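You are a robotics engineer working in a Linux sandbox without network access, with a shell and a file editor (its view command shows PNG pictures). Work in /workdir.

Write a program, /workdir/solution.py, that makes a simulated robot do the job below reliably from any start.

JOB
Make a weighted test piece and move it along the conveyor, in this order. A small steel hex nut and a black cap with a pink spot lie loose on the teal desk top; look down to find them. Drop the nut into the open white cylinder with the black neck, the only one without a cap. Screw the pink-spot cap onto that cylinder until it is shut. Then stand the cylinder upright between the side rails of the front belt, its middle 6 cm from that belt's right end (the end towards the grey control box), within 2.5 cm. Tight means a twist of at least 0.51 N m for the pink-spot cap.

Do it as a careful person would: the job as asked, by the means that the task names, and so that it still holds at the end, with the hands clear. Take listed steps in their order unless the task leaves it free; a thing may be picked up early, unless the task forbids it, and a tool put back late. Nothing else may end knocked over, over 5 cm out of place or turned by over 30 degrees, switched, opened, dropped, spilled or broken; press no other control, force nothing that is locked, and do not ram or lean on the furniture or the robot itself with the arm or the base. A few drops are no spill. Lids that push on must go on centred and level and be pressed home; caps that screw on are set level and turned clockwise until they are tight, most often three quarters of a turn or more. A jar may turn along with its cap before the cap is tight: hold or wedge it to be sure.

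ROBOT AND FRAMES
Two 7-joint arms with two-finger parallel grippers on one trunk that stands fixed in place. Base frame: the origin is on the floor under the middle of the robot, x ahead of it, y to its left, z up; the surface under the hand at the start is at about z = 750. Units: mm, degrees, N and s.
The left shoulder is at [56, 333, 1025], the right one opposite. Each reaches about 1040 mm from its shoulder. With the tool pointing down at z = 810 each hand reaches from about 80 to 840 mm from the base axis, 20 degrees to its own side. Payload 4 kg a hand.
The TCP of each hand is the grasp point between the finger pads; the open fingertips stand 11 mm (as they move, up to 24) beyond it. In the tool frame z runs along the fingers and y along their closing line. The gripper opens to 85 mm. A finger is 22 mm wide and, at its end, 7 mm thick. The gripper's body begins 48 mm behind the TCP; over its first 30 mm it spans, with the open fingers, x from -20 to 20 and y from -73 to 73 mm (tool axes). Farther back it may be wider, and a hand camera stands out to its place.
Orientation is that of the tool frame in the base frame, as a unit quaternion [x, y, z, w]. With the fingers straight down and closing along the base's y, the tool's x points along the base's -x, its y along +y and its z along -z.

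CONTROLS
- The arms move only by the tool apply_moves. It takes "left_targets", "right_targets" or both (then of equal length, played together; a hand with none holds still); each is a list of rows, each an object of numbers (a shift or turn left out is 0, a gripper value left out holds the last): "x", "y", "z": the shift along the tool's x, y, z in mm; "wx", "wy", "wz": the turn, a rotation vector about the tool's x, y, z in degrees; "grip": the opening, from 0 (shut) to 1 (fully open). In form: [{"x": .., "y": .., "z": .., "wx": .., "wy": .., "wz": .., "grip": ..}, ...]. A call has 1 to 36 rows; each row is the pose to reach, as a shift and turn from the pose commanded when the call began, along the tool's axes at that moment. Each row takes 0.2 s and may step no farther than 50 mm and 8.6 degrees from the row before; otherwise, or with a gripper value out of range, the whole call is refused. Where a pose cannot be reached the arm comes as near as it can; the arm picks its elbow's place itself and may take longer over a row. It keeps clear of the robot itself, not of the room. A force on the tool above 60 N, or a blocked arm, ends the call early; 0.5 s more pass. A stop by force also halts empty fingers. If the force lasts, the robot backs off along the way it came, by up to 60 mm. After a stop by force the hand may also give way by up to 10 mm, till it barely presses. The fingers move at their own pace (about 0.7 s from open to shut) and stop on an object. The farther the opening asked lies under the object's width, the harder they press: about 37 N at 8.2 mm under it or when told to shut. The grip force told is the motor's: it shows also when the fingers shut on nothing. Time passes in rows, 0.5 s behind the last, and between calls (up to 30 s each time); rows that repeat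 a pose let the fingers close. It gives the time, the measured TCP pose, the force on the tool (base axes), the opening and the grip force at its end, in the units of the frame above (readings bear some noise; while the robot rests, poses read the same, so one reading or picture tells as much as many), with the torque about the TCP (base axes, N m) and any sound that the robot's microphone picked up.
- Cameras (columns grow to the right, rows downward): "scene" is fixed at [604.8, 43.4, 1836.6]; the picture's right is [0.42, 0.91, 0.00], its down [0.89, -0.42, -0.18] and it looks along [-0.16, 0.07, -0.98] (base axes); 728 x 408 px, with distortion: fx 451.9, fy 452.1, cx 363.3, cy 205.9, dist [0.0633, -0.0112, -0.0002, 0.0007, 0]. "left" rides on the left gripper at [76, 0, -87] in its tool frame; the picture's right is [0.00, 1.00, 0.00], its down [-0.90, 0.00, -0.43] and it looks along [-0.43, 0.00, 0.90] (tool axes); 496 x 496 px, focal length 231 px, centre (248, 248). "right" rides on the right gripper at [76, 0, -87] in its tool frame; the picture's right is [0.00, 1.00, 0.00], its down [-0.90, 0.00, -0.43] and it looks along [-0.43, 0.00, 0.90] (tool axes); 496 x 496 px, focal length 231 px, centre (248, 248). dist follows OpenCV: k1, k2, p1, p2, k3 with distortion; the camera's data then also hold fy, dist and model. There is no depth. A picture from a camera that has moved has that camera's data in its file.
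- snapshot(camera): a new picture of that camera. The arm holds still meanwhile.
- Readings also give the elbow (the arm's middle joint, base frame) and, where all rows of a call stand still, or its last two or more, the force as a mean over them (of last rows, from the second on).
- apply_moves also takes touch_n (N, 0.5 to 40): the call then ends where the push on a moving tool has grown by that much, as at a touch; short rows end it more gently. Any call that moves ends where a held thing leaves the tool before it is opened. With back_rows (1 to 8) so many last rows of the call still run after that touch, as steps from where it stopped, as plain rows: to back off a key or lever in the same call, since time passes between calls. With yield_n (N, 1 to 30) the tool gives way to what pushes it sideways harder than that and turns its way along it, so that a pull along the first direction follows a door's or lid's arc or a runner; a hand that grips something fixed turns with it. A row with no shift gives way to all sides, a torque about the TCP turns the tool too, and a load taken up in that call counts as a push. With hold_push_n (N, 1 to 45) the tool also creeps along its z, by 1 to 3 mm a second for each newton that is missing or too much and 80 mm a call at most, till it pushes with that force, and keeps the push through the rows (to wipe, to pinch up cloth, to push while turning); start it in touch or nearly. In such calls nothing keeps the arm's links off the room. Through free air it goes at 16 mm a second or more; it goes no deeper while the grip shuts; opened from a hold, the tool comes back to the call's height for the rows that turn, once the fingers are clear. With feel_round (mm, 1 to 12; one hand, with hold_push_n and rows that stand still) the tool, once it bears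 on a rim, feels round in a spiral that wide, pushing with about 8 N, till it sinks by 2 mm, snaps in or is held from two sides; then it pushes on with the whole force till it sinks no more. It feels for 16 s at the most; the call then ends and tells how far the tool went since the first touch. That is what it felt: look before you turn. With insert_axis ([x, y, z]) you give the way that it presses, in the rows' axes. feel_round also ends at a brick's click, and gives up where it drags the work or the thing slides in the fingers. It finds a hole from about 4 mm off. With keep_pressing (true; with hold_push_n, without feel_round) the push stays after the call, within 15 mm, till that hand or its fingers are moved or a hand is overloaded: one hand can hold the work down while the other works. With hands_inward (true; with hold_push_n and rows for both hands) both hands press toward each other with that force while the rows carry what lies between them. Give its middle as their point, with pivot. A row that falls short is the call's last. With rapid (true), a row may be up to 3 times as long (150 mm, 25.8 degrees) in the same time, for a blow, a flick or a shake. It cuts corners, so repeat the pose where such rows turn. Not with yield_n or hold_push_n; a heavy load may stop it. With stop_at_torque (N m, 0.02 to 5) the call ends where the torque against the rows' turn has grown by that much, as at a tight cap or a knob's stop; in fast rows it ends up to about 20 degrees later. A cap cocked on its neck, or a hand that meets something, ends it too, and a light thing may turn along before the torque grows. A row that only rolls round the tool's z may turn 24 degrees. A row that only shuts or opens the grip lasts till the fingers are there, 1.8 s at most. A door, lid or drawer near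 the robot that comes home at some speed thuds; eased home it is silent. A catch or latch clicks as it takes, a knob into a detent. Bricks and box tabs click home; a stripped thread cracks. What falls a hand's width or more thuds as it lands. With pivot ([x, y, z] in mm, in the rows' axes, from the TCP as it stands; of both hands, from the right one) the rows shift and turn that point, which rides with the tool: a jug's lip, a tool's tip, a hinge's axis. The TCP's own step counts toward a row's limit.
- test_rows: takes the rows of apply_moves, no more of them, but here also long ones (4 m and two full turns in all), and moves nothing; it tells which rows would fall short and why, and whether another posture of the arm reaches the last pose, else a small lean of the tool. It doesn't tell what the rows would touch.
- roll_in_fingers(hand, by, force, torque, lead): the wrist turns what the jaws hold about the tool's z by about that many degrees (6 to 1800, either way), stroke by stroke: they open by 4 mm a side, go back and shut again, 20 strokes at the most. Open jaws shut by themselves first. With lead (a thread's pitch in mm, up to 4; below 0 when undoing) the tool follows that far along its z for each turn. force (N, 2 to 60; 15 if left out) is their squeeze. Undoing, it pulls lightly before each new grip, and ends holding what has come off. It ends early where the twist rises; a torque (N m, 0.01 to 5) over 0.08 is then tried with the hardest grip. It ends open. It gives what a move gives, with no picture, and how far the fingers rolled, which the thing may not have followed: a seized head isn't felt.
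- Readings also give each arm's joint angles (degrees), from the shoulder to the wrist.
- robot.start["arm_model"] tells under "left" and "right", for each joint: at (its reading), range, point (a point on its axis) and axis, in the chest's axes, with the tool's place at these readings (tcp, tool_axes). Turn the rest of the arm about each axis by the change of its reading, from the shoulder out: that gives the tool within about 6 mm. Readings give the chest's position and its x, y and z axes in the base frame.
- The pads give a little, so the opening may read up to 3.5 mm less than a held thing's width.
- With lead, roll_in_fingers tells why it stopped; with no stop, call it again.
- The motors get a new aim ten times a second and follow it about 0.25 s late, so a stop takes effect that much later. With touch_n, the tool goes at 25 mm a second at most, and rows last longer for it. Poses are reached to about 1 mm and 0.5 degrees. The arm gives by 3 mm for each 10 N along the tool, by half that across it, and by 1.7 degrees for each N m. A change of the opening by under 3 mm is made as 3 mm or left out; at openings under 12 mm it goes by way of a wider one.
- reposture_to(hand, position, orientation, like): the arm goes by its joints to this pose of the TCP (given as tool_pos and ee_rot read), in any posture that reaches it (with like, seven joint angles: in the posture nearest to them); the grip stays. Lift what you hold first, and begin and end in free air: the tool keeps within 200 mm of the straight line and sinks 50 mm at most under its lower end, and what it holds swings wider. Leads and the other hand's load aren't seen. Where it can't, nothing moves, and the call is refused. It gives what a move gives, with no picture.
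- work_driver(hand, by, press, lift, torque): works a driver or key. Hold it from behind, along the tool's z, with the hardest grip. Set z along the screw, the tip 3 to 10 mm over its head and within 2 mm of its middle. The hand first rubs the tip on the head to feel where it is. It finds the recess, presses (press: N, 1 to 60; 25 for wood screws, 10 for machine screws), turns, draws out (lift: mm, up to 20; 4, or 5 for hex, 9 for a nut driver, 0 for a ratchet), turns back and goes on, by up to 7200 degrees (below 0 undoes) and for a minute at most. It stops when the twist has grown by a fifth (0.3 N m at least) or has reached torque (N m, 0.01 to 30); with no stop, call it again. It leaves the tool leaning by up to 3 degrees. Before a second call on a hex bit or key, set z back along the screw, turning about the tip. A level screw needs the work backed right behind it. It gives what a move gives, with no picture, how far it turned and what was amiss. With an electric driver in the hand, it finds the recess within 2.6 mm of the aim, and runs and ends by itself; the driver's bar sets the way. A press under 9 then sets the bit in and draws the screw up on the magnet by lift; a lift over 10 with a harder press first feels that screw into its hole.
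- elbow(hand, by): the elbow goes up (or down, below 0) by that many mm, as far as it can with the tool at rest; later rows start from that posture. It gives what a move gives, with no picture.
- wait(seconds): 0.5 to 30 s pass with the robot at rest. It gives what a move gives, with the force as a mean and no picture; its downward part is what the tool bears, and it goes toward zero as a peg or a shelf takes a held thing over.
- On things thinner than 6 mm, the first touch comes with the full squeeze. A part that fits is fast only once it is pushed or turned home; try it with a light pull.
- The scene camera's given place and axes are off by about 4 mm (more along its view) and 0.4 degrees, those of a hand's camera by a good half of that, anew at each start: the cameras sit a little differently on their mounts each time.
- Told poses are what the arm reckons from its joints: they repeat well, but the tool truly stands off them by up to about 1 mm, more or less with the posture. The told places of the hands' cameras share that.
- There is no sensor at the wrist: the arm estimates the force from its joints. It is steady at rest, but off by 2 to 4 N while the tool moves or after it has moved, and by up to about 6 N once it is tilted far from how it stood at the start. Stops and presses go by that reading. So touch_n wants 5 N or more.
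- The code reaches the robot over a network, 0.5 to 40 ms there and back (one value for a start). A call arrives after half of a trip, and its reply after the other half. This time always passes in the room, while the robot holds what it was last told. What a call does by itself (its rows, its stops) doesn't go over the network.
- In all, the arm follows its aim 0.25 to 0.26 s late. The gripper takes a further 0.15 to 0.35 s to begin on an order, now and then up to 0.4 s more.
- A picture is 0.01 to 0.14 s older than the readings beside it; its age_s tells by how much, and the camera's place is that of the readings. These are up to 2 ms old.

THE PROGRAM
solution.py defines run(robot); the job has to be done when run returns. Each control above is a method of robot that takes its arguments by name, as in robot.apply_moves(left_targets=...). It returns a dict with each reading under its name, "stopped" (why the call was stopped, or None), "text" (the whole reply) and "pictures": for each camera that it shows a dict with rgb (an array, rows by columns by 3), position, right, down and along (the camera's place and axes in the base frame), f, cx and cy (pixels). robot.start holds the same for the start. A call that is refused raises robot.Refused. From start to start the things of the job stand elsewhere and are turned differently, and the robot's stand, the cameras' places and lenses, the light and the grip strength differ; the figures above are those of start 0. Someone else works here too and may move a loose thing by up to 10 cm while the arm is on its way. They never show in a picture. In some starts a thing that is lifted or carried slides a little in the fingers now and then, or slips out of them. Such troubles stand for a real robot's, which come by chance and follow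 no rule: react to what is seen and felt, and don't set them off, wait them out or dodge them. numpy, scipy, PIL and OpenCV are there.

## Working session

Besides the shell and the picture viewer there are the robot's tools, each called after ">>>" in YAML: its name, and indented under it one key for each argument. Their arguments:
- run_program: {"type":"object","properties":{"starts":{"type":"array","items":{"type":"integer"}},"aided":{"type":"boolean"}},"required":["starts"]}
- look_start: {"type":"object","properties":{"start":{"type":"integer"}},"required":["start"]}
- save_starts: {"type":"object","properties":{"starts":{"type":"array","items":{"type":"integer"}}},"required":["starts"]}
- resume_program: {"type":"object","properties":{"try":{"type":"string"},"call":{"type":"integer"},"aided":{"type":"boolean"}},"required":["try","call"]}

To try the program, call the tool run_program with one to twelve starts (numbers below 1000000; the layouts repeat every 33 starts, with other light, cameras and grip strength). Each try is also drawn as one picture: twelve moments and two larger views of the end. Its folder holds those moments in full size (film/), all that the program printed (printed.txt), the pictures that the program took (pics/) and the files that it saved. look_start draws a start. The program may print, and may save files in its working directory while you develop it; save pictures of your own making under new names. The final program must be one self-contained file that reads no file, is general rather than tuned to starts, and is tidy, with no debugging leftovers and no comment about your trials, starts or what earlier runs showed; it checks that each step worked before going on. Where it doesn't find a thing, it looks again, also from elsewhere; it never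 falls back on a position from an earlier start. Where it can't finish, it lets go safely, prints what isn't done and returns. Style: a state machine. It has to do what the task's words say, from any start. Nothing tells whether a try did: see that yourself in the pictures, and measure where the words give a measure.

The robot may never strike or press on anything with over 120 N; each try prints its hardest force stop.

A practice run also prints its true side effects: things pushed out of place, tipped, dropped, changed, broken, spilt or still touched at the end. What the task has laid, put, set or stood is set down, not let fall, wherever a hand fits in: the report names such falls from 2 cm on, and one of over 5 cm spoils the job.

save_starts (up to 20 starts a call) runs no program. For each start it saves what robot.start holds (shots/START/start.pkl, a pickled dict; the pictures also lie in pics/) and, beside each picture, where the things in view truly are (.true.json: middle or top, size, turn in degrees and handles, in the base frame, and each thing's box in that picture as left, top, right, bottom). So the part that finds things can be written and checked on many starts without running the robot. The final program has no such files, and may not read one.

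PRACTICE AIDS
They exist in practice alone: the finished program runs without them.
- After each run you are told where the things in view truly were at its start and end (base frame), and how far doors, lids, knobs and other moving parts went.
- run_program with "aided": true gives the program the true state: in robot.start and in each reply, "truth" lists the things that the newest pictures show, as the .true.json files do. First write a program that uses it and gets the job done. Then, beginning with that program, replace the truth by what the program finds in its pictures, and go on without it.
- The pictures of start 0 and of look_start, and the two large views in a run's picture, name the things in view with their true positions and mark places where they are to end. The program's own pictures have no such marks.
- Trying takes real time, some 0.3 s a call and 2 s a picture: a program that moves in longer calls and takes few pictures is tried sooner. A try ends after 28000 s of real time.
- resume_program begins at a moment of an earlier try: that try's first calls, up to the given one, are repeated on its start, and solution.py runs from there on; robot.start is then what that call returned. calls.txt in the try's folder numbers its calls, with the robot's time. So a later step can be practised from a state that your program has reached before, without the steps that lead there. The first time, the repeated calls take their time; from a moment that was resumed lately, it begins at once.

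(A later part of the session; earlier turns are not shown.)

```bash
cd /workdir && cat -n dev/p3_job.py | head -330
```

```text
     1	
     2	
     3	# ---------------------------------------------------------------- the job
     4	
     5	class Thing(NamedTuple):
     6	    name: str
     7	    likeness: Callable
     8	    fit: Callable
     9	    opening: float        # of the fingers as they come down round it
    10	    widths: tuple         # the least and greatest opening of a good grip
    11	    finger_height: float  # of the fingertips over its foot
    12	    standby: tuple        # its distance from the cylinder's axis and its height over the neck, while aiming
    13	    marks: np.ndarray     # the points (tool axes, from its foot) at which it is watched in the hand
    14	    quality: tuple        # of the colour that is watched there
    15	    freedoms: np.ndarray  # the slides in the fingers that the hand's camera can tell apart
    16	    most_slide: float     # that can be made up for without a fresh grip
    17	
    18	
    19	NUT = Thing("nut", nut_likeness, fit_nut, opening=36.0, widths=(4.0, 21.0), finger_height=3.0, standby=(0.0, 40.0),
    20	            marks=at(grid((-10, 0), (4.5, 4), 0.5).reshape(-1, 2), -NUT_HEIGHT),
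    21	            quality=TEAL, freedoms=np.array([[0.82, 0, 0.57, 0, 0, 0]]), most_slide=2.0)
    22	CAP = Thing("cap", cap_likeness, fit_cap, opening=56.0, widths=(33.0, 39.0), finger_height=4.7, standby=(25.0, 28.0),
    23	            marks=ring(np.zeros(2), np.arange(5.0, 16.6, 0.5)[:, None], 3 - CAP_HEIGHT, ALL_ROUND).reshape(-1, 3),
    24	            quality=PINK, freedoms=np.eye(6)[[0, 1, 2, 4, 5]], most_slide=6.0)
    25	
    26	BELT_LOOKOUTS = ((560, -170), (600, -400), (450, -50), (680, -250))
    27	DESK_LOOKOUTS = ((340, -50), (380, -330), (380, 280), (450, -120), (280, -400))
    28	NECK_YAW = 205.0              # both hands meet at the cylinder turned like this
    29	STROKE_YAWS = (250.0, 160.0)  # between these the left hand turns clear of the right
    30	HOLD_POSE = {"yaw": NECK_YAW, "tilt": 84.0}  # of the right hand, low enough to fit under the left
    31	CARRY_POSE = {"yaw": 225.0, "tilt": 70.0}    # of the right hand, within its reach all along the belt
    32	GRIP_HEIGHT = 40.0            # of the right hand over the cylinder's foot
    33	GIVE = 0.75                   # mm for each N, of an arm while both hands hold the same thing
    34	TIGHT, FIRM = 0.62, 0.8       # N m: the least twist that passes, with a margin, and the twist aimed at
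    35	
    36	
    37	class State(Enum):
    38	    FIND_BELT = "finding the belt's end"
    39	    FIND_CYLINDER = "finding the cylinder"
    40	    SEARCH = "searching the desk"
    41	    PICK = "picking up"
    42	    RETRIEVE = "retrieving from the conveyor's base board"
    43	    PUT_BY = "putting down within the left hand's reach"
    44	    BRING = "bringing to the cylinder"
    45	    AIM = "aiming at the neck"
    46	    DROP_NUT = "dropping the nut"
    47	    CHECK_NUT = "looking into the cylinder"
    48	    SET_CAP = "setting the cap on the neck"
    49	    HOLD = "taking hold of the cylinder"
    50	    START_THREAD = "starting the cap on its thread"
    51	    SCREW = "screwing the cap down"
    52	    TAKE_CAP_BACK = "taking the cap off again"
    53	    TIGHTEN = "tightening the cap"
    54	    CARRY = "carrying the cylinder"
    55	    INSPECT = "checking how the cylinder stands"
    56	    DONE = "done"
    57	
    58	
    59	# Where a state leads after a trouble, and how many tries it gets. Any other state is simply tried three times.
    60	RECOVERY = {
    61	    State.SEARCH: (State.RETRIEVE, 4),
    62	    State.PICK: (State.SEARCH, 12),
    63	    State.RETRIEVE: (State.SEARCH, 5),
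    64	    State.PUT_BY: (State.SEARCH, 8),
    65	    State.BRING: (State.SEARCH, 8),
    66	    State.AIM: (State.RETRIEVE, 10),
    67	    State.DROP_NUT: (State.CHECK_NUT, 5),
    68	    State.CHECK_NUT: (State.SEARCH, 8),
    69	    State.SET_CAP: (State.RETRIEVE, 5),
    70	    State.START_THREAD: (State.TAKE_CAP_BACK, 4),
    71	    State.SCREW: (State.TAKE_CAP_BACK, 4),
    72	    State.CARRY: (State.INSPECT, 5),
    73	}
    74	MOST_STEPS, MOST_OVERLOADS = 150, 3
    75	
    76	
    77	class Job:
    78	    """The state machine. Each state is the method of its name and returns the next state."""
    79	
    80	    def __init__(self, robot):
    81	        readings = dict(robot.start)
    82	        self.robot = robot
    83	        self.left = Hand(robot, readings, "left", shoulder=(56, 333), resting_place=(420, 480))
    84	        self.right = Hand(robot, readings, "right", shoulder=(56, -333), resting_place=(400, -620))
    85	        self.to_do = ["drop the nut into the cylinder", "screw the cap on", "stand the cylinder at the belt's right end"]
    86	        self.belt_end = self.heading = self.cylinder = self.empty_glint = self.bare_board = None
    87	        self.thing, self.place, self.picker = NUT, None, self.left
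    88	        self.false_leads, self.grasp, self.fresh_grips = [], None, 0
    89	        self.cap_axis, self.turned = None, 0.0
    90	
    91	    def run(self):
    92	        state, troubles = State.FIND_BELT, Counter()
    93	        for _ in range(MOST_STEPS):
    94	            try:
    95	                state = getattr(self, state.name.lower())()
    96	            except Trouble as trouble:
    97	                print(f"Trouble while {state.value}: {trouble}.")
    98	                troubles.update([state, type(trouble)])
    99	                fallback, tries = RECOVERY.get(state, (state, 3))
   100	                if troubles[state] >= tries or troubles[Overload] >= MOST_OVERLOADS:
   101	                    break
   102	                state = fallback
   103	            if state is State.DONE:
   104	                print("The test piece is made and stands at the belt's right end.")
   105	                return
   106	        self.let_go()
   107	        print("Not done: " + "; ".join(self.to_do) + ".")
   108	
   109	    # Places and looks
   110	
   111	    def on_belt(self, along, across=0.0):
   112	        """A place by its distance from the belt's right end and from its middle line, away from the robot."""
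   113	        return self.belt_end + along * unit(self.heading) + across * unit(self.heading - 90)
   114	
   115	    def from_belt_end(self, places):
   116	        """The reverse of on_belt."""
   117	        return (places - self.belt_end) @ unit(self.heading), (places - self.belt_end) @ unit(self.heading - 90)
   118	
   119	    def belt_places(self):
   120	        """Wherever the cylinder may stand on the belt."""
   121	        lattice = grid((270, 0), (260, 20), 2)
   122	        return self.on_belt(lattice[..., :1], lattice[..., 1:])
   123	
   124	    def board_strip(self):
   125	        """The ground in front of the conveyor's frame near the cylinder: the base board and the desk along its edge."""
   126	        along, across = grid((self.from_belt_end(self.cylinder)[0] - 70, FRAME_FRONT - 48), (130, 50), 1).T
   127	        return at(self.on_belt(along[..., None], across[..., None]), np.where(across > BOARD_FRONT, BOARD, DESK))
   128	
   129	    def doorstep(self):
   130	        """The place on the desk in front of the cylinder, where things are lifted to its height."""
   131	        return self.cylinder - 40 * unit(self.heading) - 170 * unit(self.heading - 90)
   132	
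   133	    def other(self, hand):
   134	        return self.right if hand is self.left else self.left
   135	
   136	    def look_from(self, hand, place):
   137	        self.other(hand).rest()
   138	        hand.hover(place)
   139	        return hand.view()
   140	
   141	    def scene_view(self):
   142	        return View(self.robot.snapshot(camera="scene")["pictures"]["scene"])
   143	
   144	    def belt_views(self):
   145	        yield from (View(self.robot.start["pictures"][camera]) for camera in ("right", "scene"))
   146	        yield from (self.look_from(self.right, place) for place in BELT_LOOKOUTS)
   147	
   148	    def desk_views(self):
   149	        if self.place is not None:
   150	            yield self.look_from(self.picker, self.picker.pos)
   151	        yield self.scene_view()
   152	        for place in DESK_LOOKOUTS:
   153	            yield self.look_from(self.left if place[1] > -100 else self.right, place)
   154	
   155	    def leads(self, view, centre, reach):
   156	        """Where the thing may lie in front of the conveyor and the control box, the likeliest place first."""
   157	        places = grid(centre, reach, 2)
   158	        along, across = self.from_belt_end(places)
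   159	        in_front = across < np.select([along < BOX_SIDE, along < -30], [BOX_FRONT, BOARD_FRONT + 20], BOARD_FRONT)
   160	        return peaks(places, self.thing.likeness(view, places) * in_front, 0.2)
   161	
   162	    def close_look(self):
   163	        """Updates the thing's place; returns the view and the yaws that can take it."""
   164	        for higher in (False, True):
   165	            if higher:
   166	                self.picker.rise(40)
   167	            view = self.picker.view()
   168	            for lead in self.leads(view, self.place, 120) + [self.place]:
   169	                found = self.thing.fit(view, lead)
   170	                if found:
   171	                    self.place, yaws = found
   172	                    return view, yaws
   173	        self.false_leads.append(self.place)
   174	        raise Trouble(f"the {self.thing.name} isn't where it was seen")
   175	
   176	    def find_open_cylinder(self, view, near):
   177	        return find_cylinder(view, grid(near, 110, 2), open_cylinder_edges, 0.5)
   178	
   179	    def peer_into_cylinder(self):
   180	        """Passes the left hand's camera straight over the mouth; returns how much glints inside."""
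   181	        left = self.left
   182	        left.point = FINGERTIPS
   183	        left.move(at(left.pos, NECK_TOP + 22), at(self.cylinder + 76 * unit(NECK_YAW), NECK_TOP + 22),
   184	                  yaw=NECK_YAW, opening=WIDE)
   185	        glint = nut_glint(left.view(), self.cylinder)
   186	        left.move(at(self.doorstep(), NECK_TOP + 30))
   187	        return glint
   188	
   189	    # States
   190	
   191	    def find_belt(self):
   192	        def find_plates(view, near):
   193	            found = find_belt_end(view, near - 90 * unit(self.heading), 40, 0.36)
   194	            if found is None:
   195	                return None
   196	            self.belt_end, self.heading = found
   197	            return self.on_belt(90)
   198	
   199	        self.left.rest()
   200	        for view in self.belt_views():
   201	            found = find_belt_end(view, (680, -200), (280, 340), 0.22)
   202	            if found:
   203	                self.belt_end, self.heading = found
   204	                self.right.hover(self.belt_end)
   205	                plates = self.right.sight(find_plates, self.on_belt(90), RAIL_TOP, stand_off=45)
   206	                if plates is not None:
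   207	                    self.belt_end += plates - self.on_belt(90)
   208	                    return State.FIND_CYLINDER
   209	        raise Trouble("it isn't in sight")
   210	
   211	    def find_cylinder(self):
   212	        for along, across in ((400, -60), (250, -60), (550, -60), (100, -60)):
   213	            view = self.look_from(self.left, self.on_belt(along, across))
   214	            near = find_cylinder(view, self.belt_places(), open_cylinder_edges, 0.3)
   215	            if near is not None:
   216	                self.cylinder = self.left.sight(self.find_open_cylinder, near, NECK_TOP - 10, stand_off=25)
   217	                if self.cylinder is not None:
   218	                    if apart(self.cylinder, self.belt_end) > 400:
   219	                        self.heading = bearing(self.cylinder - self.belt_end)
   220	                    self.empty_glint = self.peer_into_cylinder()
   221	                    self.bare_board = self.left.view()
   222	                    return State.SEARCH
   223	        raise Trouble("it isn't in sight")
   224	
   225	    def search(self):
   226	        if self.picker.holding:
   227	            return State.PUT_BY
   228	        for view in self.desk_views():
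   229	            for lead in self.leads(view, (410, -80), (240, 540)):
   230	                if all(apart(lead, place) > 15 for place in self.false_leads):
   231	                    self.place = lead
   232	                    return State.PICK
   233	        self.false_leads = []
   234	        raise Trouble(f"the {self.thing.name} isn't in sight")
   235	
   236	    def pick(self):
   237	        thing, place = self.thing, self.place
   238	        if apart(place, self.cylinder) < 125:  # an upright hand's camera would touch the cylinder
   239	            self.false_leads.append(place)
   240	            return State.RETRIEVE
   241	        hand = self.picker = self.left if apart(place, self.left.shoulder) < 685 else self.right
   242	        self.other(hand).rest()
   243	        easy = hand.easy_yaw(place)
   244	        tilt = min(0.0, (apart(place, hand.shoulder) - 300) / 5)  # close to its shoulder the hand has to lean
   245	        hand.point = lowest_grip_point(tilt)
   246	        height = max(hand.pos[2], DESK + 60)
   247	        hand.move(at(hand.pos, height), at(place, min(height, DESK + 100)), at(place, DESK + 60),
   248	                  yaw=easy, tilt=tilt, opening=WIDE)
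   249	        view, yaws = self.close_look()
   250	        if apart(self.place, place) > 30:
   251	            return State.PICK
   252	
   253	        place = self.place
   254	        yaw = min((yaw for yaw in yaws if abs(yaw - easy) <= 90),
   255	                  key=lambda yaw: crowding(view, place, yaw, thing.opening) + abs(yaw - easy) / 1500)
   256	        hand.move(at(place, DESK + 50), yaw=yaw, opening=thing.opening)
   257	        hand.move(at(place, DESK + 20), step=15)
   258	        self.close_look()
   259	        if apart(self.place, place) > 4:
   260	            return State.PICK
   261	
   262	        self.land_fingers(at(self.place, DESK))
   263	        self.grip_thing(at(self.place, DESK))
   264	        hand.rise(20, step=10)
   265	        return State.BRING if hand is self.left and tilt == 0 else State.PUT_BY
   266	
   267	    def retrieve(self):
   268	        if self.picker.holding:
   269	            return State.PUT_BY
   270	        left = self.picker = self.left
   271	        self.right.rest()
   272	        left.hover(self.doorstep())
   273	        left.move(at(self.doorstep(), NECK_TOP + 30), yaw=NECK_YAW, opening=WIDE)
   274	        place = find_newcomer(left.view(), self.bare_board, self.board_strip())
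   275	        if place is None or self.from_belt_end(place)[1] < BOARD_FRONT - 22:
   276	            return State.CHECK_NUT if self.thing is NUT else State.SEARCH
   277	
   278	        # The fingers land short of the frame or the board's edge and slide in. Beside the frame the hand leans back.
   279	        along, across = self.from_belt_end(place)
   280	        ground, tilt, limit = (BOARD, 35, FRAME_FRONT - 34) if across > BOARD_FRONT else (DESK, 12, BOARD_FRONT - 20)
   281	        landing = self.on_belt(along, min(across, limit))
   282	        left.point = lowest_grip_point(tilt)
   283	        left.move(at(landing, BOARD + 20), yaw=self.heading + 90, tilt=tilt, opening=self.thing.opening + 6, step=20)
   284	        try:
   285	            self.land_fingers(at(landing, ground))
   286	            left.feel(at(place, left.pos[2]))
   287	            self.grip_thing(at(place, ground))
   288	        finally:
   289	            left.follow(at(landing, left.pos[2] + 2), at(landing, BOARD + 20), step=10)
   290	            left.follow(at(self.doorstep(), BOARD + 20), tilt=0, step=20)
   291	        return State.PUT_BY
   292	
   293	    def put_by(self):
   294	        hand = self.picker
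   295	        if hand.pos[2] > BOARD + 30:
   296	            hand.move(at(hand.pos, NECK_TOP + 25), at(self.doorstep(), NECK_TOP + 25))
   297	            if hand.feel(at(self.doorstep(), DESK + 20), force=12, step=10):
   298	                hand.rise(30)
   299	                raise Trouble("something is in the way")
   300	        middle = self.on_belt(220, -240)
   301	        hand.move(at(middle, DESK + 20), yaw=hand.easy_yaw(middle))
   302	        view = hand.view()
   303	        self.place = min((middle - distance * unit(hand.yaw + side) for distance in (40, 80) for side in (0, -45, 45)),
   304	                         key=lambda place: crowding(view, place, hand.yaw, 10))
   305	        hand.move(at(self.place, DESK + 20))
   306	        self.set_down()
   307	        return State.PICK
   308	
   309	    def bring(self):
   310	        self.left.move(at(self.doorstep(), DESK + 20), yaw=NECK_YAW)
   311	        self.left.move(at(self.doorstep(), NECK_TOP + 28))
   312	        return State.AIM
   313	
   314	    def aim(self):
   315	        left, (distance, height) = self.left, self.thing.standby
   316	        left.move(at(self.cylinder + distance * unit(NECK_YAW), NECK_TOP + height))
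   317	        view = left.view()
   318	        if not left.holding:
   319	            raise Trouble(f"the {self.thing.name} is no longer in the hand")
   320	        before, now = self.cylinder, self.find_open_cylinder(view, self.cylinder)
   321	        if now is None:
   322	            raise Trouble("the cylinder isn't where it was seen")
   323	        self.cylinder = now
   324	        if apart(before, now) > 4:
   325	            return State.AIM
   326	        slide = self.grasp.slide(view)
   327	        if slide is None or np.linalg.norm(slide[:3]) > self.thing.most_slide or abs(slide[4]) > 4:
   328	            self.fresh_grips += 1
   329	            if self.fresh_grips <= 3:
   330	                raise Trouble(f"the {self.thing.name} has slid in the fingers")
```

```bash
cd /workdir && cat -n dev/p3_job.py | tail -n +331
```

```text
   331	        if slide is not None:
   332	            left.point = self.grasp.point + slide[:3] * (1, 0, 1)
   333	        return State.DROP_NUT if self.thing is NUT else State.SET_CAP
   334	
   335	    def drop_nut(self):
   336	        left = self.left
   337	        left.move(at(self.cylinder, NECK_TOP + 14))
   338	        left.settle(at(self.cylinder, NECK_TOP + 6), within=0.6, step=4)
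   339	        left.feel(at(self.cylinder, NECK_TOP - 6), force=6, step=1.5)
   340	        left.rise(1)
   341	        left.set_opening(30)
   342	        return State.CHECK_NUT
   343	
   344	    def check_nut(self):
   345	        if self.left.holding:
   346	            return State.PUT_BY
   347	        if not self.peer_into_cylinder() > self.empty_glint + 0.35:
   348	            raise Trouble("the nut isn't in it")
   349	        self.to_do.pop(0)
   350	        self.thing, self.place, self.fresh_grips = CAP, None, 0
   351	        return State.SEARCH
   352	
   353	    def set_cap(self):
   354	        self.left.settle(at(self.cylinder, NECK_TOP + 8))
   355	        self.lower_cap()
   356	        self.left.rise(0.5)
   357	        return State.HOLD
   358	
   359	    def hold(self):
   360	        if self.right.sideways:
   361	            self.release_cylinder()
   362	        else:
   363	            self.right.swing(*SIDE_GATE)
   364	            self.right.swing(at(self.cylinder + 170 * unit(NECK_YAW), BELT + 160), attitude(**HOLD_POSE),
   365	                             (40, 50, -20, 100, -30, -70, 30))
   366	        self.grip_cylinder(HOLD_POSE)
   367	        return State.START_THREAD
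   368	
   369	    def start_thread(self):
   370	        left, across = self.left, unit(NECK_YAW + 90)
   371	        for attempt in range(3):
   372	            if attempt or left.pos[2] > NECK_TOP - 4:
   373	                left.play([{}] * 5, hold_push_n=8, feel_round=4 + 2 * attempt)
   374	            axis = self.cylinder + (left.pos[:2] - self.cylinder) @ across * across
   375	            left.point = left.rot.inv().apply(at(axis, left.pos[2]) - left.reading("tool_pos"))
   376	            self.cap_axis, self.turned = axis, 0.0
   377	            self.turn_cap(left.yaw - STROKE_YAWS[1], press=3)
   378	            if self.cap_is_fast():
   379	                return State.SCREW
   380	            left.move(at(self.cylinder, left.pos[2]), yaw=NECK_YAW)
   381	            self.lower_cap()
   382	        raise Trouble("the thread didn't take")
   383	
   384	    def screw(self):
   385	        while self.turned < 900:
   386	            self.regrip_cap(STROKE_YAWS[0])
   387	            if self.turn_cap(STROKE_YAWS[0] - STROKE_YAWS[1]) > 0.35:
   388	                if self.turned < 150:
   389	                    raise Trouble("the cap binds too early")
   390	                return State.TIGHTEN
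   391	        raise Trouble("the cap turns on without getting tight")
   392	
   393	    def take_cap_back(self):
   394	        for _ in range(6):
   395	            if self.left.holding and not self.cap_is_fast():
   396	                self.release_cylinder()
   397	                self.right.rest()
   398	                return State.PUT_BY
   399	            self.regrip_cap(STROKE_YAWS[1])
   400	            self.turn_cap(STROKE_YAWS[1] - STROKE_YAWS[0], torque=1.0)
   401	        raise Trouble("the cap doesn't come off")
   402	
   403	    def tighten(self):
   404	        left, twist = self.left, 0.0
   405	        for press in (0, 0, 0, 15, 20):  # pressed on the belt, the cylinder turns along less easily
   406	            self.regrip_cap(STROKE_YAWS[0])
   407	            twist = max(twist, self.turn_cap(36, turn_step=2, torque=1.05, press=press))
   408	            if twist >= FIRM:
   409	                break
   410	        if twist < TIGHT:
   411	            raise Trouble(f"the twist is only {twist:.2f} N m")
   412	        self.to_do.pop(0)
   413	        left.set_opening(50)
   414	        left.move(at(left.pos, SHUT_TOP + 70))
   415	        left.move(at(left.resting_place, OVERHEAD - 30), yaw=left.easy_yaw(left.resting_place))
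   416	        return State.INSPECT
   417	
   418	    def inspect(self):
   419	        right = self.right
   420	        self.release_cylinder()
   421	        for back, height in ((70, 35), (70, 100), (90, 160)):
   422	            right.follow(at(self.cylinder + back * unit(CARRY_POSE["yaw"]), BELT + height), opening=WIDE, **CARRY_POSE)
   423	            view = right.view()
   424	            place = find_cylinder(view, self.belt_places(), side_edges, 0.4)
   425	            if place is not None and shows_pink_spot(view, place, SHUT_TOP):
   426	                self.cylinder = place
   427	                if apart(place, self.on_belt(GOAL_FROM_END)) > 12:
   428	                    return State.CARRY
   429	                right.follow(at(right.pos, BELT + 160))
   430	                return State.DONE
   431	        raise Trouble("it isn't seen upright and capped on the belt")
   432	
   433	    def carry(self):
   434	        right = self.right
   435	        self.grip_cylinder(CARRY_POSE)
   436	        try:
   437	            right.rise(7, step=3)
   438	            if right.feel(at(self.on_belt(GOAL_FROM_END), right.pos[2]), force=18, step=12, **CARRY_POSE):
   439	                raise Trouble("it caught on something")
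   440	        finally:
   441	            self.cylinder = right.pos[:2]
   442	        return State.INSPECT
   443	
   444	    # Parts of states
   445	
   446	    def land_fingers(self, ground):
   447	        """Feels for the ground at that point and leaves the fingers just over it."""
   448	        hand = self.picker
   449	        hand.settle(ground + (0, 0, 14))
   450	        if not hand.feel(ground - (0, 0, 10), step=2.5) or hand.pos[2] > ground[2] + 4:
   451	            raise Trouble(f"the fingers didn't come down beside the {self.thing.name}")
   452	        hand.move(at(ground, hand.pos[2] + self.thing.finger_height))
   453	
   454	    def grip_thing(self, foot):
   455	        hand, thing = self.picker, self.thing
   456	        hand.set_opening(0)
   457	        if not thing.widths[0] < hand.reading("opening") < thing.widths[1]:
   458	            hand.set_opening(thing.opening)
   459	            raise Trouble(f"the fingers missed the {thing.name}")
   460	        hand.point = hand.rot.inv().apply(foot - hand.reading("tool_pos")) * (1, 0, 1)
   461	        self.false_leads, self.grasp = [], Grasp(hand, thing)
   462	
   463	    def set_down(self):
   464	        """Lowers the held thing on to whatever is under it and lets go."""
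   465	        hand = self.picker
   466	        hand.feel(at(hand.pos, DESK - 8))
   467	        hand.rise(1)
   468	        hand.set_opening(self.thing.opening)
   469	        hand.rise(60)
   470	
   471	    def lower_cap(self):
   472	        if not self.left.feel(at(self.left.pos, NECK_TOP - 25), step=1.5):
   473	            raise Trouble("the cap didn't meet the neck")
   474	
   475	    def turn_cap(self, by, turn_step=6, torque=0.55, press=0):
   476	        """Turns the cap clockwise along its thread, up to that torque and pressing by so many N; returns the twist."""
   477	        def twist():
   478	            return (left.reading("wrist_torque")[2] - self.right.reading("wrist_torque")[2]) / 2
   479	
   480	        left = self.left
   481	        if press:
   482	            left.rise(-GIVE * press, step=3)
   483	        yaw, slack = left.yaw, twist()
   484	        stopped = left.follow(left.pos - (0, 0, THREAD_PITCH * by / 360), yaw=yaw - by, turn_step=turn_step,
   485	                              stop_at_torque=torque)
   486	        self.turned += yaw - left.yaw
   487	        if stopped and "torque" not in stopped:
   488	            raise Trouble(stopped)
   489	        reached = torque if stopped else twist() - slack
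   490	        if press and not stopped:
   491	            left.rise(GIVE * press, step=3)
   492	        return reached
   493	
   494	    def cap_is_fast(self):
   495	        """Pulls lightly at the cap. If the thread holds, the cylinder comes along and is set down again."""
   496	        left, right = self.left, self.right
   497	        low, gap = left.pos[2], left.pos[2] - right.pos[2]
   498	        for _ in range(4):
   499	            if left.feel(left.pos + (0, 0, 6), force=12) or left.pos[2] > low + 4.5:
   500	                break
   501	        if left.pos[2] - right.pos[2] > gap + 2.5:
   502	            return False
   503	        self.lower_cap()
   504	        return True
   505	
   506	    def regrip_cap(self, yaw):
   507	        left = self.left
   508	        left.set_opening(50)
   509	        left.point = FINGERTIPS + (0, 0, 1.5)
   510	        left.settle(at(self.cap_axis, SHUT_TOP - CAP_HEIGHT), yaw=yaw)
   511	        left.set_opening(0)
   512	        if not CAP.widths[0] < left.reading("opening") < CAP.widths[1]:
   513	            raise Trouble("the fingers missed the cap")
   514	
   515	    def grip_cylinder(self, pose):
   516	        """The right hand takes the cylinder from the side, just above the rails."""
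   517	        right = self.right
   518	        right.point = attitude(**pose).inv().apply([0, 0, -GRIP_HEIGHT])
   519	        right.move(at(self.cylinder + 60 * unit(pose["yaw"]), BELT + 15), opening=WIDE, **pose)
   520	        if right.feel(at(self.cylinder, BELT), force=12, step=5, **pose):
   521	            raise Trouble("the right hand met something on its way to the cylinder")
   522	        right.set_opening(0)
   523	        if abs(right.reading("opening") - 2 * BODY_RADIUS) > 4:
   524	            raise Trouble("the right hand missed the cylinder")
   525	
   526	    def release_cylinder(self):
   527	        """The right hand stands the cylinder on the belt, if it holds it, and draws back from it."""
   528	        right = self.right
   529	        if right.sideways and right.holding:
   530	            right.feel(at(right.pos, BELT - 5), force=7, step=1)
   531	            right.set_opening(WIDE)
   532	        if right.sideways and apart(right.pos, self.cylinder) < 45:
   533	            right.follow(right.pos + at(50 * unit(right.yaw), 12), step=15)
   534	
   535	    def let_go(self):
   536	        """Leaves everything safe when the job can't be finished."""
   537	        def put_back():
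   538	            on_neck = self.picker.pos[2] < NECK_TOP + 2 and apart(self.picker.pos, self.cylinder) < BODY_RADIUS
   539	            if not on_neck:
   540	                self.put_by()
   541	
   542	        for step in (put_back, self.set_down, self.left.rest, self.release_cylinder, self.right.rest):
   543	            try:
   544	                if self.picker.holding or step not in (put_back, self.set_down):
   545	                    step()
   546	            except Trouble as trouble:
   547	                print(f"Trouble while letting go: {trouble}.")
   548	
   549	
   550	def run(robot):
   551	    Job(robot).run()
```

```bash
cd /workdir && cat -n dev/p2_hand.py
```

```text
     1	
     2	
     3	# ---------------------------------------------------------------- moving
     4	
     5	WIDE = 85.0
     6	FINGERTIPS = np.array([0.0, 0.0, 23.0])  # in the tool frame, with the fingers nearly shut
     7	OVERHEAD, CLEAR_OF_TRUNK = 1070.0, 340.0
     8	
     9	
    10	class Trouble(Exception):
    11	    """A step did not go as planned."""
    12	
    13	
    14	class Overload(Trouble):
    15	    """A hand ran into something."""
    16	
    17	
    18	def attitude(yaw, tilt=0.0):
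    19	    """The tool's orientation. The camera is on the side away from yaw, and tilt swings the fingers towards that side."""
    20	    return Rotation.from_euler("ZY", [yaw, 180.0 + tilt], degrees=True)
    21	
    22	
    23	def lowest_grip_point(tilt):
    24	    """Where leaning fingers take a flat thing: towards their lower corner."""
    25	    return FINGERTIPS - (np.clip(tilt / 4, -8, 8), 0, 0)
    26	
    27	
    28	# The pose and posture through which the right hand changes between pointing down and pointing ahead.
    29	SIDE_GATE = ((720, -330, OVERHEAD), attitude(180, 84), (0, 30, 0, 120, 0, -55, 0))
    30	
    31	
    32	class Hand:
    33	    """One arm. Its moves are those of a working point: the fingertips, or the foot of the thing in the hand."""
    34	
    35	    def __init__(self, robot, readings, name, shoulder, resting_place):
    36	        self.robot, self.readings, self.name = robot, readings, name
    37	        self.shoulder, self.resting_place = np.array(shoulder, float), np.array(resting_place, float)
    38	        self.point = FINGERTIPS
    39	        self.eye_error = np.zeros(3)
    40	
    41	    def reading(self, key):
    42	        return np.array(self.readings[f"{self.name}_{key}"], float)
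    43	
    44	    @property
    45	    def rot(self):
    46	        return Rotation.from_quat(self.reading("ee_rot"))
    47	
    48	    @property
    49	    def pos(self):
    50	        return self.reading("tool_pos") + self.rot.apply(self.point)
    51	
    52	    @property
    53	    def yaw(self):
    54	        return (bearing(self.rot.apply([0, 1, 0])) - 90) % 360
    55	
    56	    @property
    57	    def tilt(self):
    58	        return math.degrees(math.atan2(self.rot.apply([1, 0, 0])[2], -self.rot.apply([0, 0, 1])[2]))
    59	
    60	    @property
    61	    def sideways(self):
    62	        return self.tilt > 45
    63	
    64	    @property
    65	    def holding(self):
    66	        return self.reading("opening") > 4 and self.reading("finger_force") > 10
    67	
    68	    def easy_yaw(self, place):
    69	        """The yaw at which the wrist is untwisted over that place."""
    70	        return 180 + bearing(np.asarray(place)[:2] - self.shoulder)
    71	
    72	    def within_reach(self, place, z):
    73	        """The nearest point to that one which the hand reaches with its fingers down."""
    74	        arm = np.asarray(place)[:2] - self.shoulder
    75	        reach = np.interp(z, [810, 930, 1050], [700, 670, 610])
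    76	        return at(self.shoulder + arm * min(1.0, reach / np.linalg.norm(arm)), z)
    77	
    78	    def view(self):
    79	        return View(self.robot.snapshot(camera=self.name)["pictures"][self.name], self.rot.apply(self.eye_error))
    80	
    81	    def call(self, control, **arguments):
    82	        try:
    83	            reply = getattr(self.robot, control)(**arguments)
    84	        except self.robot.Refused as refusal:
    85	            raise Trouble(f"the {self.name} arm refused a move: {refusal}") from refusal
    86	        self.readings.update(reply)
    87	        if "its limit" in (reply["stopped"] or ""):
    88	            raise Overload(f"the {self.name} hand ran into something")
    89	        return reply
    90	
    91	    def play(self, rows, **options):
    92	        return self.call("apply_moves", **{f"{self.name}_targets": rows}, **options)
    93	
    94	    def set_opening(self, width):
    95	        self.play([{"grip": width / WIDE}])
    96	
    97	    def follow(self, *points, yaw=None, tilt=None, opening=None, step=40.0, turn_step=7.5, **options):
    98	        """Goes through the points, turning evenly on the way; returns why it stopped early, or None."""
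    99	        angles = np.array([self.yaw, self.tilt])
   100	        if tilt is None:
   101	            tilt = 0.0 if abs(self.tilt) < 3 else self.tilt
   102	        turn = np.array([self.yaw if yaw is None else yaw, tilt]) - angles
   103	        path = np.array([self.pos, *points])
   104	        lengths = np.linalg.norm(np.diff(path, axis=0), axis=1) + 1e-6
   105	        poses = []
   106	        for a, b, length in zip(path, path[1:], lengths):
   107	            share = turn * length / lengths.sum()
   108	            count = math.ceil(max(length / step, np.linalg.norm(share) / turn_step))
   109	            poses += [(a + (b - a) * k / count, angles + share * k / count) for k in range(1, count + 1)]
   110	            angles = angles + share
   111	        while poses:
   112	            origin, to_tool, first = self.reading("tool_pos"), self.rot.inv(), poses[0][1]
   113	            rows = []
   114	            while poses and len(rows) < 36 and np.linalg.norm(poses[0][1] - first) < 160:
   115	                point, angles = poses.pop(0)
   116	                rot = attitude(*angles)
   117	                values = [*to_tool.apply(point - rot.apply(self.point) - origin), *(to_tool * rot).as_rotvec(degrees=True)]
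   118	                rows.append(dict(zip(("x", "y", "z", "wx", "wy", "wz"), map(float, values))))
   119	            if opening is not None:
   120	                rows[0]["grip"] = opening / WIDE
   121	            reply = self.play(rows, **options)
   122	            if reply["stopped"]:
   123	                return reply["stopped"]
   124	            if "out of reach" in reply["text"] and np.linalg.norm(self.pos - point) > 4:
   125	                return f"the {self.name} arm fell short"
   126	        return None
   127	
   128	    def move(self, *points, **options):
   129	        """A move that nothing should stop."""
   130	        stopped = self.follow(*points, **options)
   131	        if stopped:
   132	            raise Trouble(stopped)
   133	
   134	    def rise(self, by, **options):
   135	        self.move(self.pos + (0, 0, by), **options)
   136	
   137	    def settle(self, point, within=1.0, **pose):
   138	        """Moves to the point and corrects until the readings agree with it."""
   139	        for attempt in range(6):
   140	            self.move(point, **pose)
   141	            if apart(self.pos, point) < within + 0.1 * attempt:
   142	                break
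   143	
   144	    def feel(self, *points, force=8, step=2.0, **pose):
   145	        """Moves slowly and stops at a touch; tells whether there was one."""
   146	        stopped = self.follow(*points, step=step, touch_n=force, **pose)
   147	        if stopped and "asked" not in stopped:
   148	            raise Trouble(stopped)
   149	        return bool(stopped)
   150	
   151	    def swing(self, tcp, rot, joints):
   152	        """Swings the arm by its joints to that pose, in the posture nearest to the given one."""
   153	        stopped = self.call("reposture_to", hand=self.name, position=[float(value) for value in tcp],
   154	                            orientation=rot.as_quat().tolist(), like=[float(angle) for angle in joints])["stopped"]
   155	        if stopped:
   156	            raise Trouble(stopped)
   157	
   158	    def hover(self, place):
   159	        """Lifts the hand clear and holds it high over a place, fingers down and elbow up."""
   160	        self.point, clear = FINGERTIPS, OVERHEAD - 80
   161	        if self.reading("opening") < 4:
   162	            self.set_opening(20)
   163	        if self.sideways:
   164	            self.follow(at(self.pos, clear))
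   165	            self.swing(*SIDE_GATE)
   166	        elif self.pos[2] < clear - 10:
   167	            self.move(self.within_reach(self.pos, clear))
   168	        place = self.within_reach((max(place[0], CLEAR_OF_TRUNK), place[1]), OVERHEAD)
   169	        yaw = self.easy_yaw(place)
   170	        self.swing(place, attitude(yaw), [yaw - 180, 15, 0, 85, 0, 80, 0])
   171	
   172	    def rest(self):
   173	        if apart(self.pos, self.resting_place) > 10:
   174	            self.hover(self.resting_place)
   175	
   176	    def sight(self, find, place, z, stand_off):
   177	        """Locates a thing of height z from several sides, which also tells how the camera sits on its mount."""
   178	        self.eye_error, shots = np.zeros(3), []
   179	        for turn, aside in ((-60, 0), (0, -50), (0, 50), (55, 0)):
   180	            yaw = self.easy_yaw(place) + turn
   181	            lookout = place + stand_off * unit(yaw) + aside * unit(yaw + 90)
   182	            self.move(self.within_reach(lookout, NECK_TOP + 30), yaw=yaw, opening=WIDE)
   183	            view = self.view()
   184	            shots.append((view.picture, self.rot))
   185	            place = find(view, place)
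   186	            if place is None:
   187	                return None
   188	        for _ in range(2):
   189	            equations, seen = [], []
   190	            for picture, rot in shots:
   191	                view = View(picture, rot.apply(self.eye_error))
   192	                found, ray = find(view, place), at(place, z) - view.eye
   193	                if found is None:
   194	                    return None
   195	                equations += list(np.c_[np.eye(2), np.c_[-np.eye(2), ray[:2] / ray[2]] @ rot.as_matrix()])
   196	                seen += list(found)
   197	            solution = np.linalg.lstsq(equations, seen, rcond=None)[0]
   198	            place, self.eye_error = solution[:2], self.eye_error + solution[2:]
   199	        if np.abs(equations @ solution - seen).max() > 2.5 or np.linalg.norm(self.eye_error) > 20:
   200	            self.eye_error = np.zeros(3)
   201	            return None
   202	        return place
   203	
   204	
   205	class Grasp:
   206	    """How a thing looked in the fingers when it was taken, so that a slide shows in a later picture."""
   207	
   208	    def __init__(self, hand, thing):
   209	        self.hand, self.thing, self.point = hand, thing, hand.point
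   210	        self.pattern = self.read(hand.view(), np.zeros(6))
   211	
   212	    def read(self, view, slide):
   213	        marks = self.point + slide[:3] + Rotation.from_rotvec(slide[3:], degrees=True).apply(self.thing.marks)
   214	        values = view.read(self.thing.quality, self.hand.reading("tool_pos") + self.hand.rot.apply(marks))
   215	        return np.nan_to_num((values - values.mean()) / (values.std() + 0.01))
   216	
   217	    def slide(self, view):
   218	        """The thing's shift and turn in the tool frame; None if it isn't recognised."""
   219	        def misfit(amounts):
   220	            return np.mean((self.read(view, amounts @ self.thing.freedoms) - self.pattern) ** 2)
   221	
   222	        count = len(self.thing.freedoms)
   223	        best = np.zeros(count)
   224	        for size in (3.0, -1.5):
   225	            simplex = best + np.vstack([np.zeros(count), size * np.eye(count)])
   226	            best = optimize.minimize(misfit, best, method="Nelder-Mead", options={"initial_simplex": simplex, "xatol": 0.03}).x
   227	        return best @ self.thing.freedoms if misfit(best) < 0.4 else None
```

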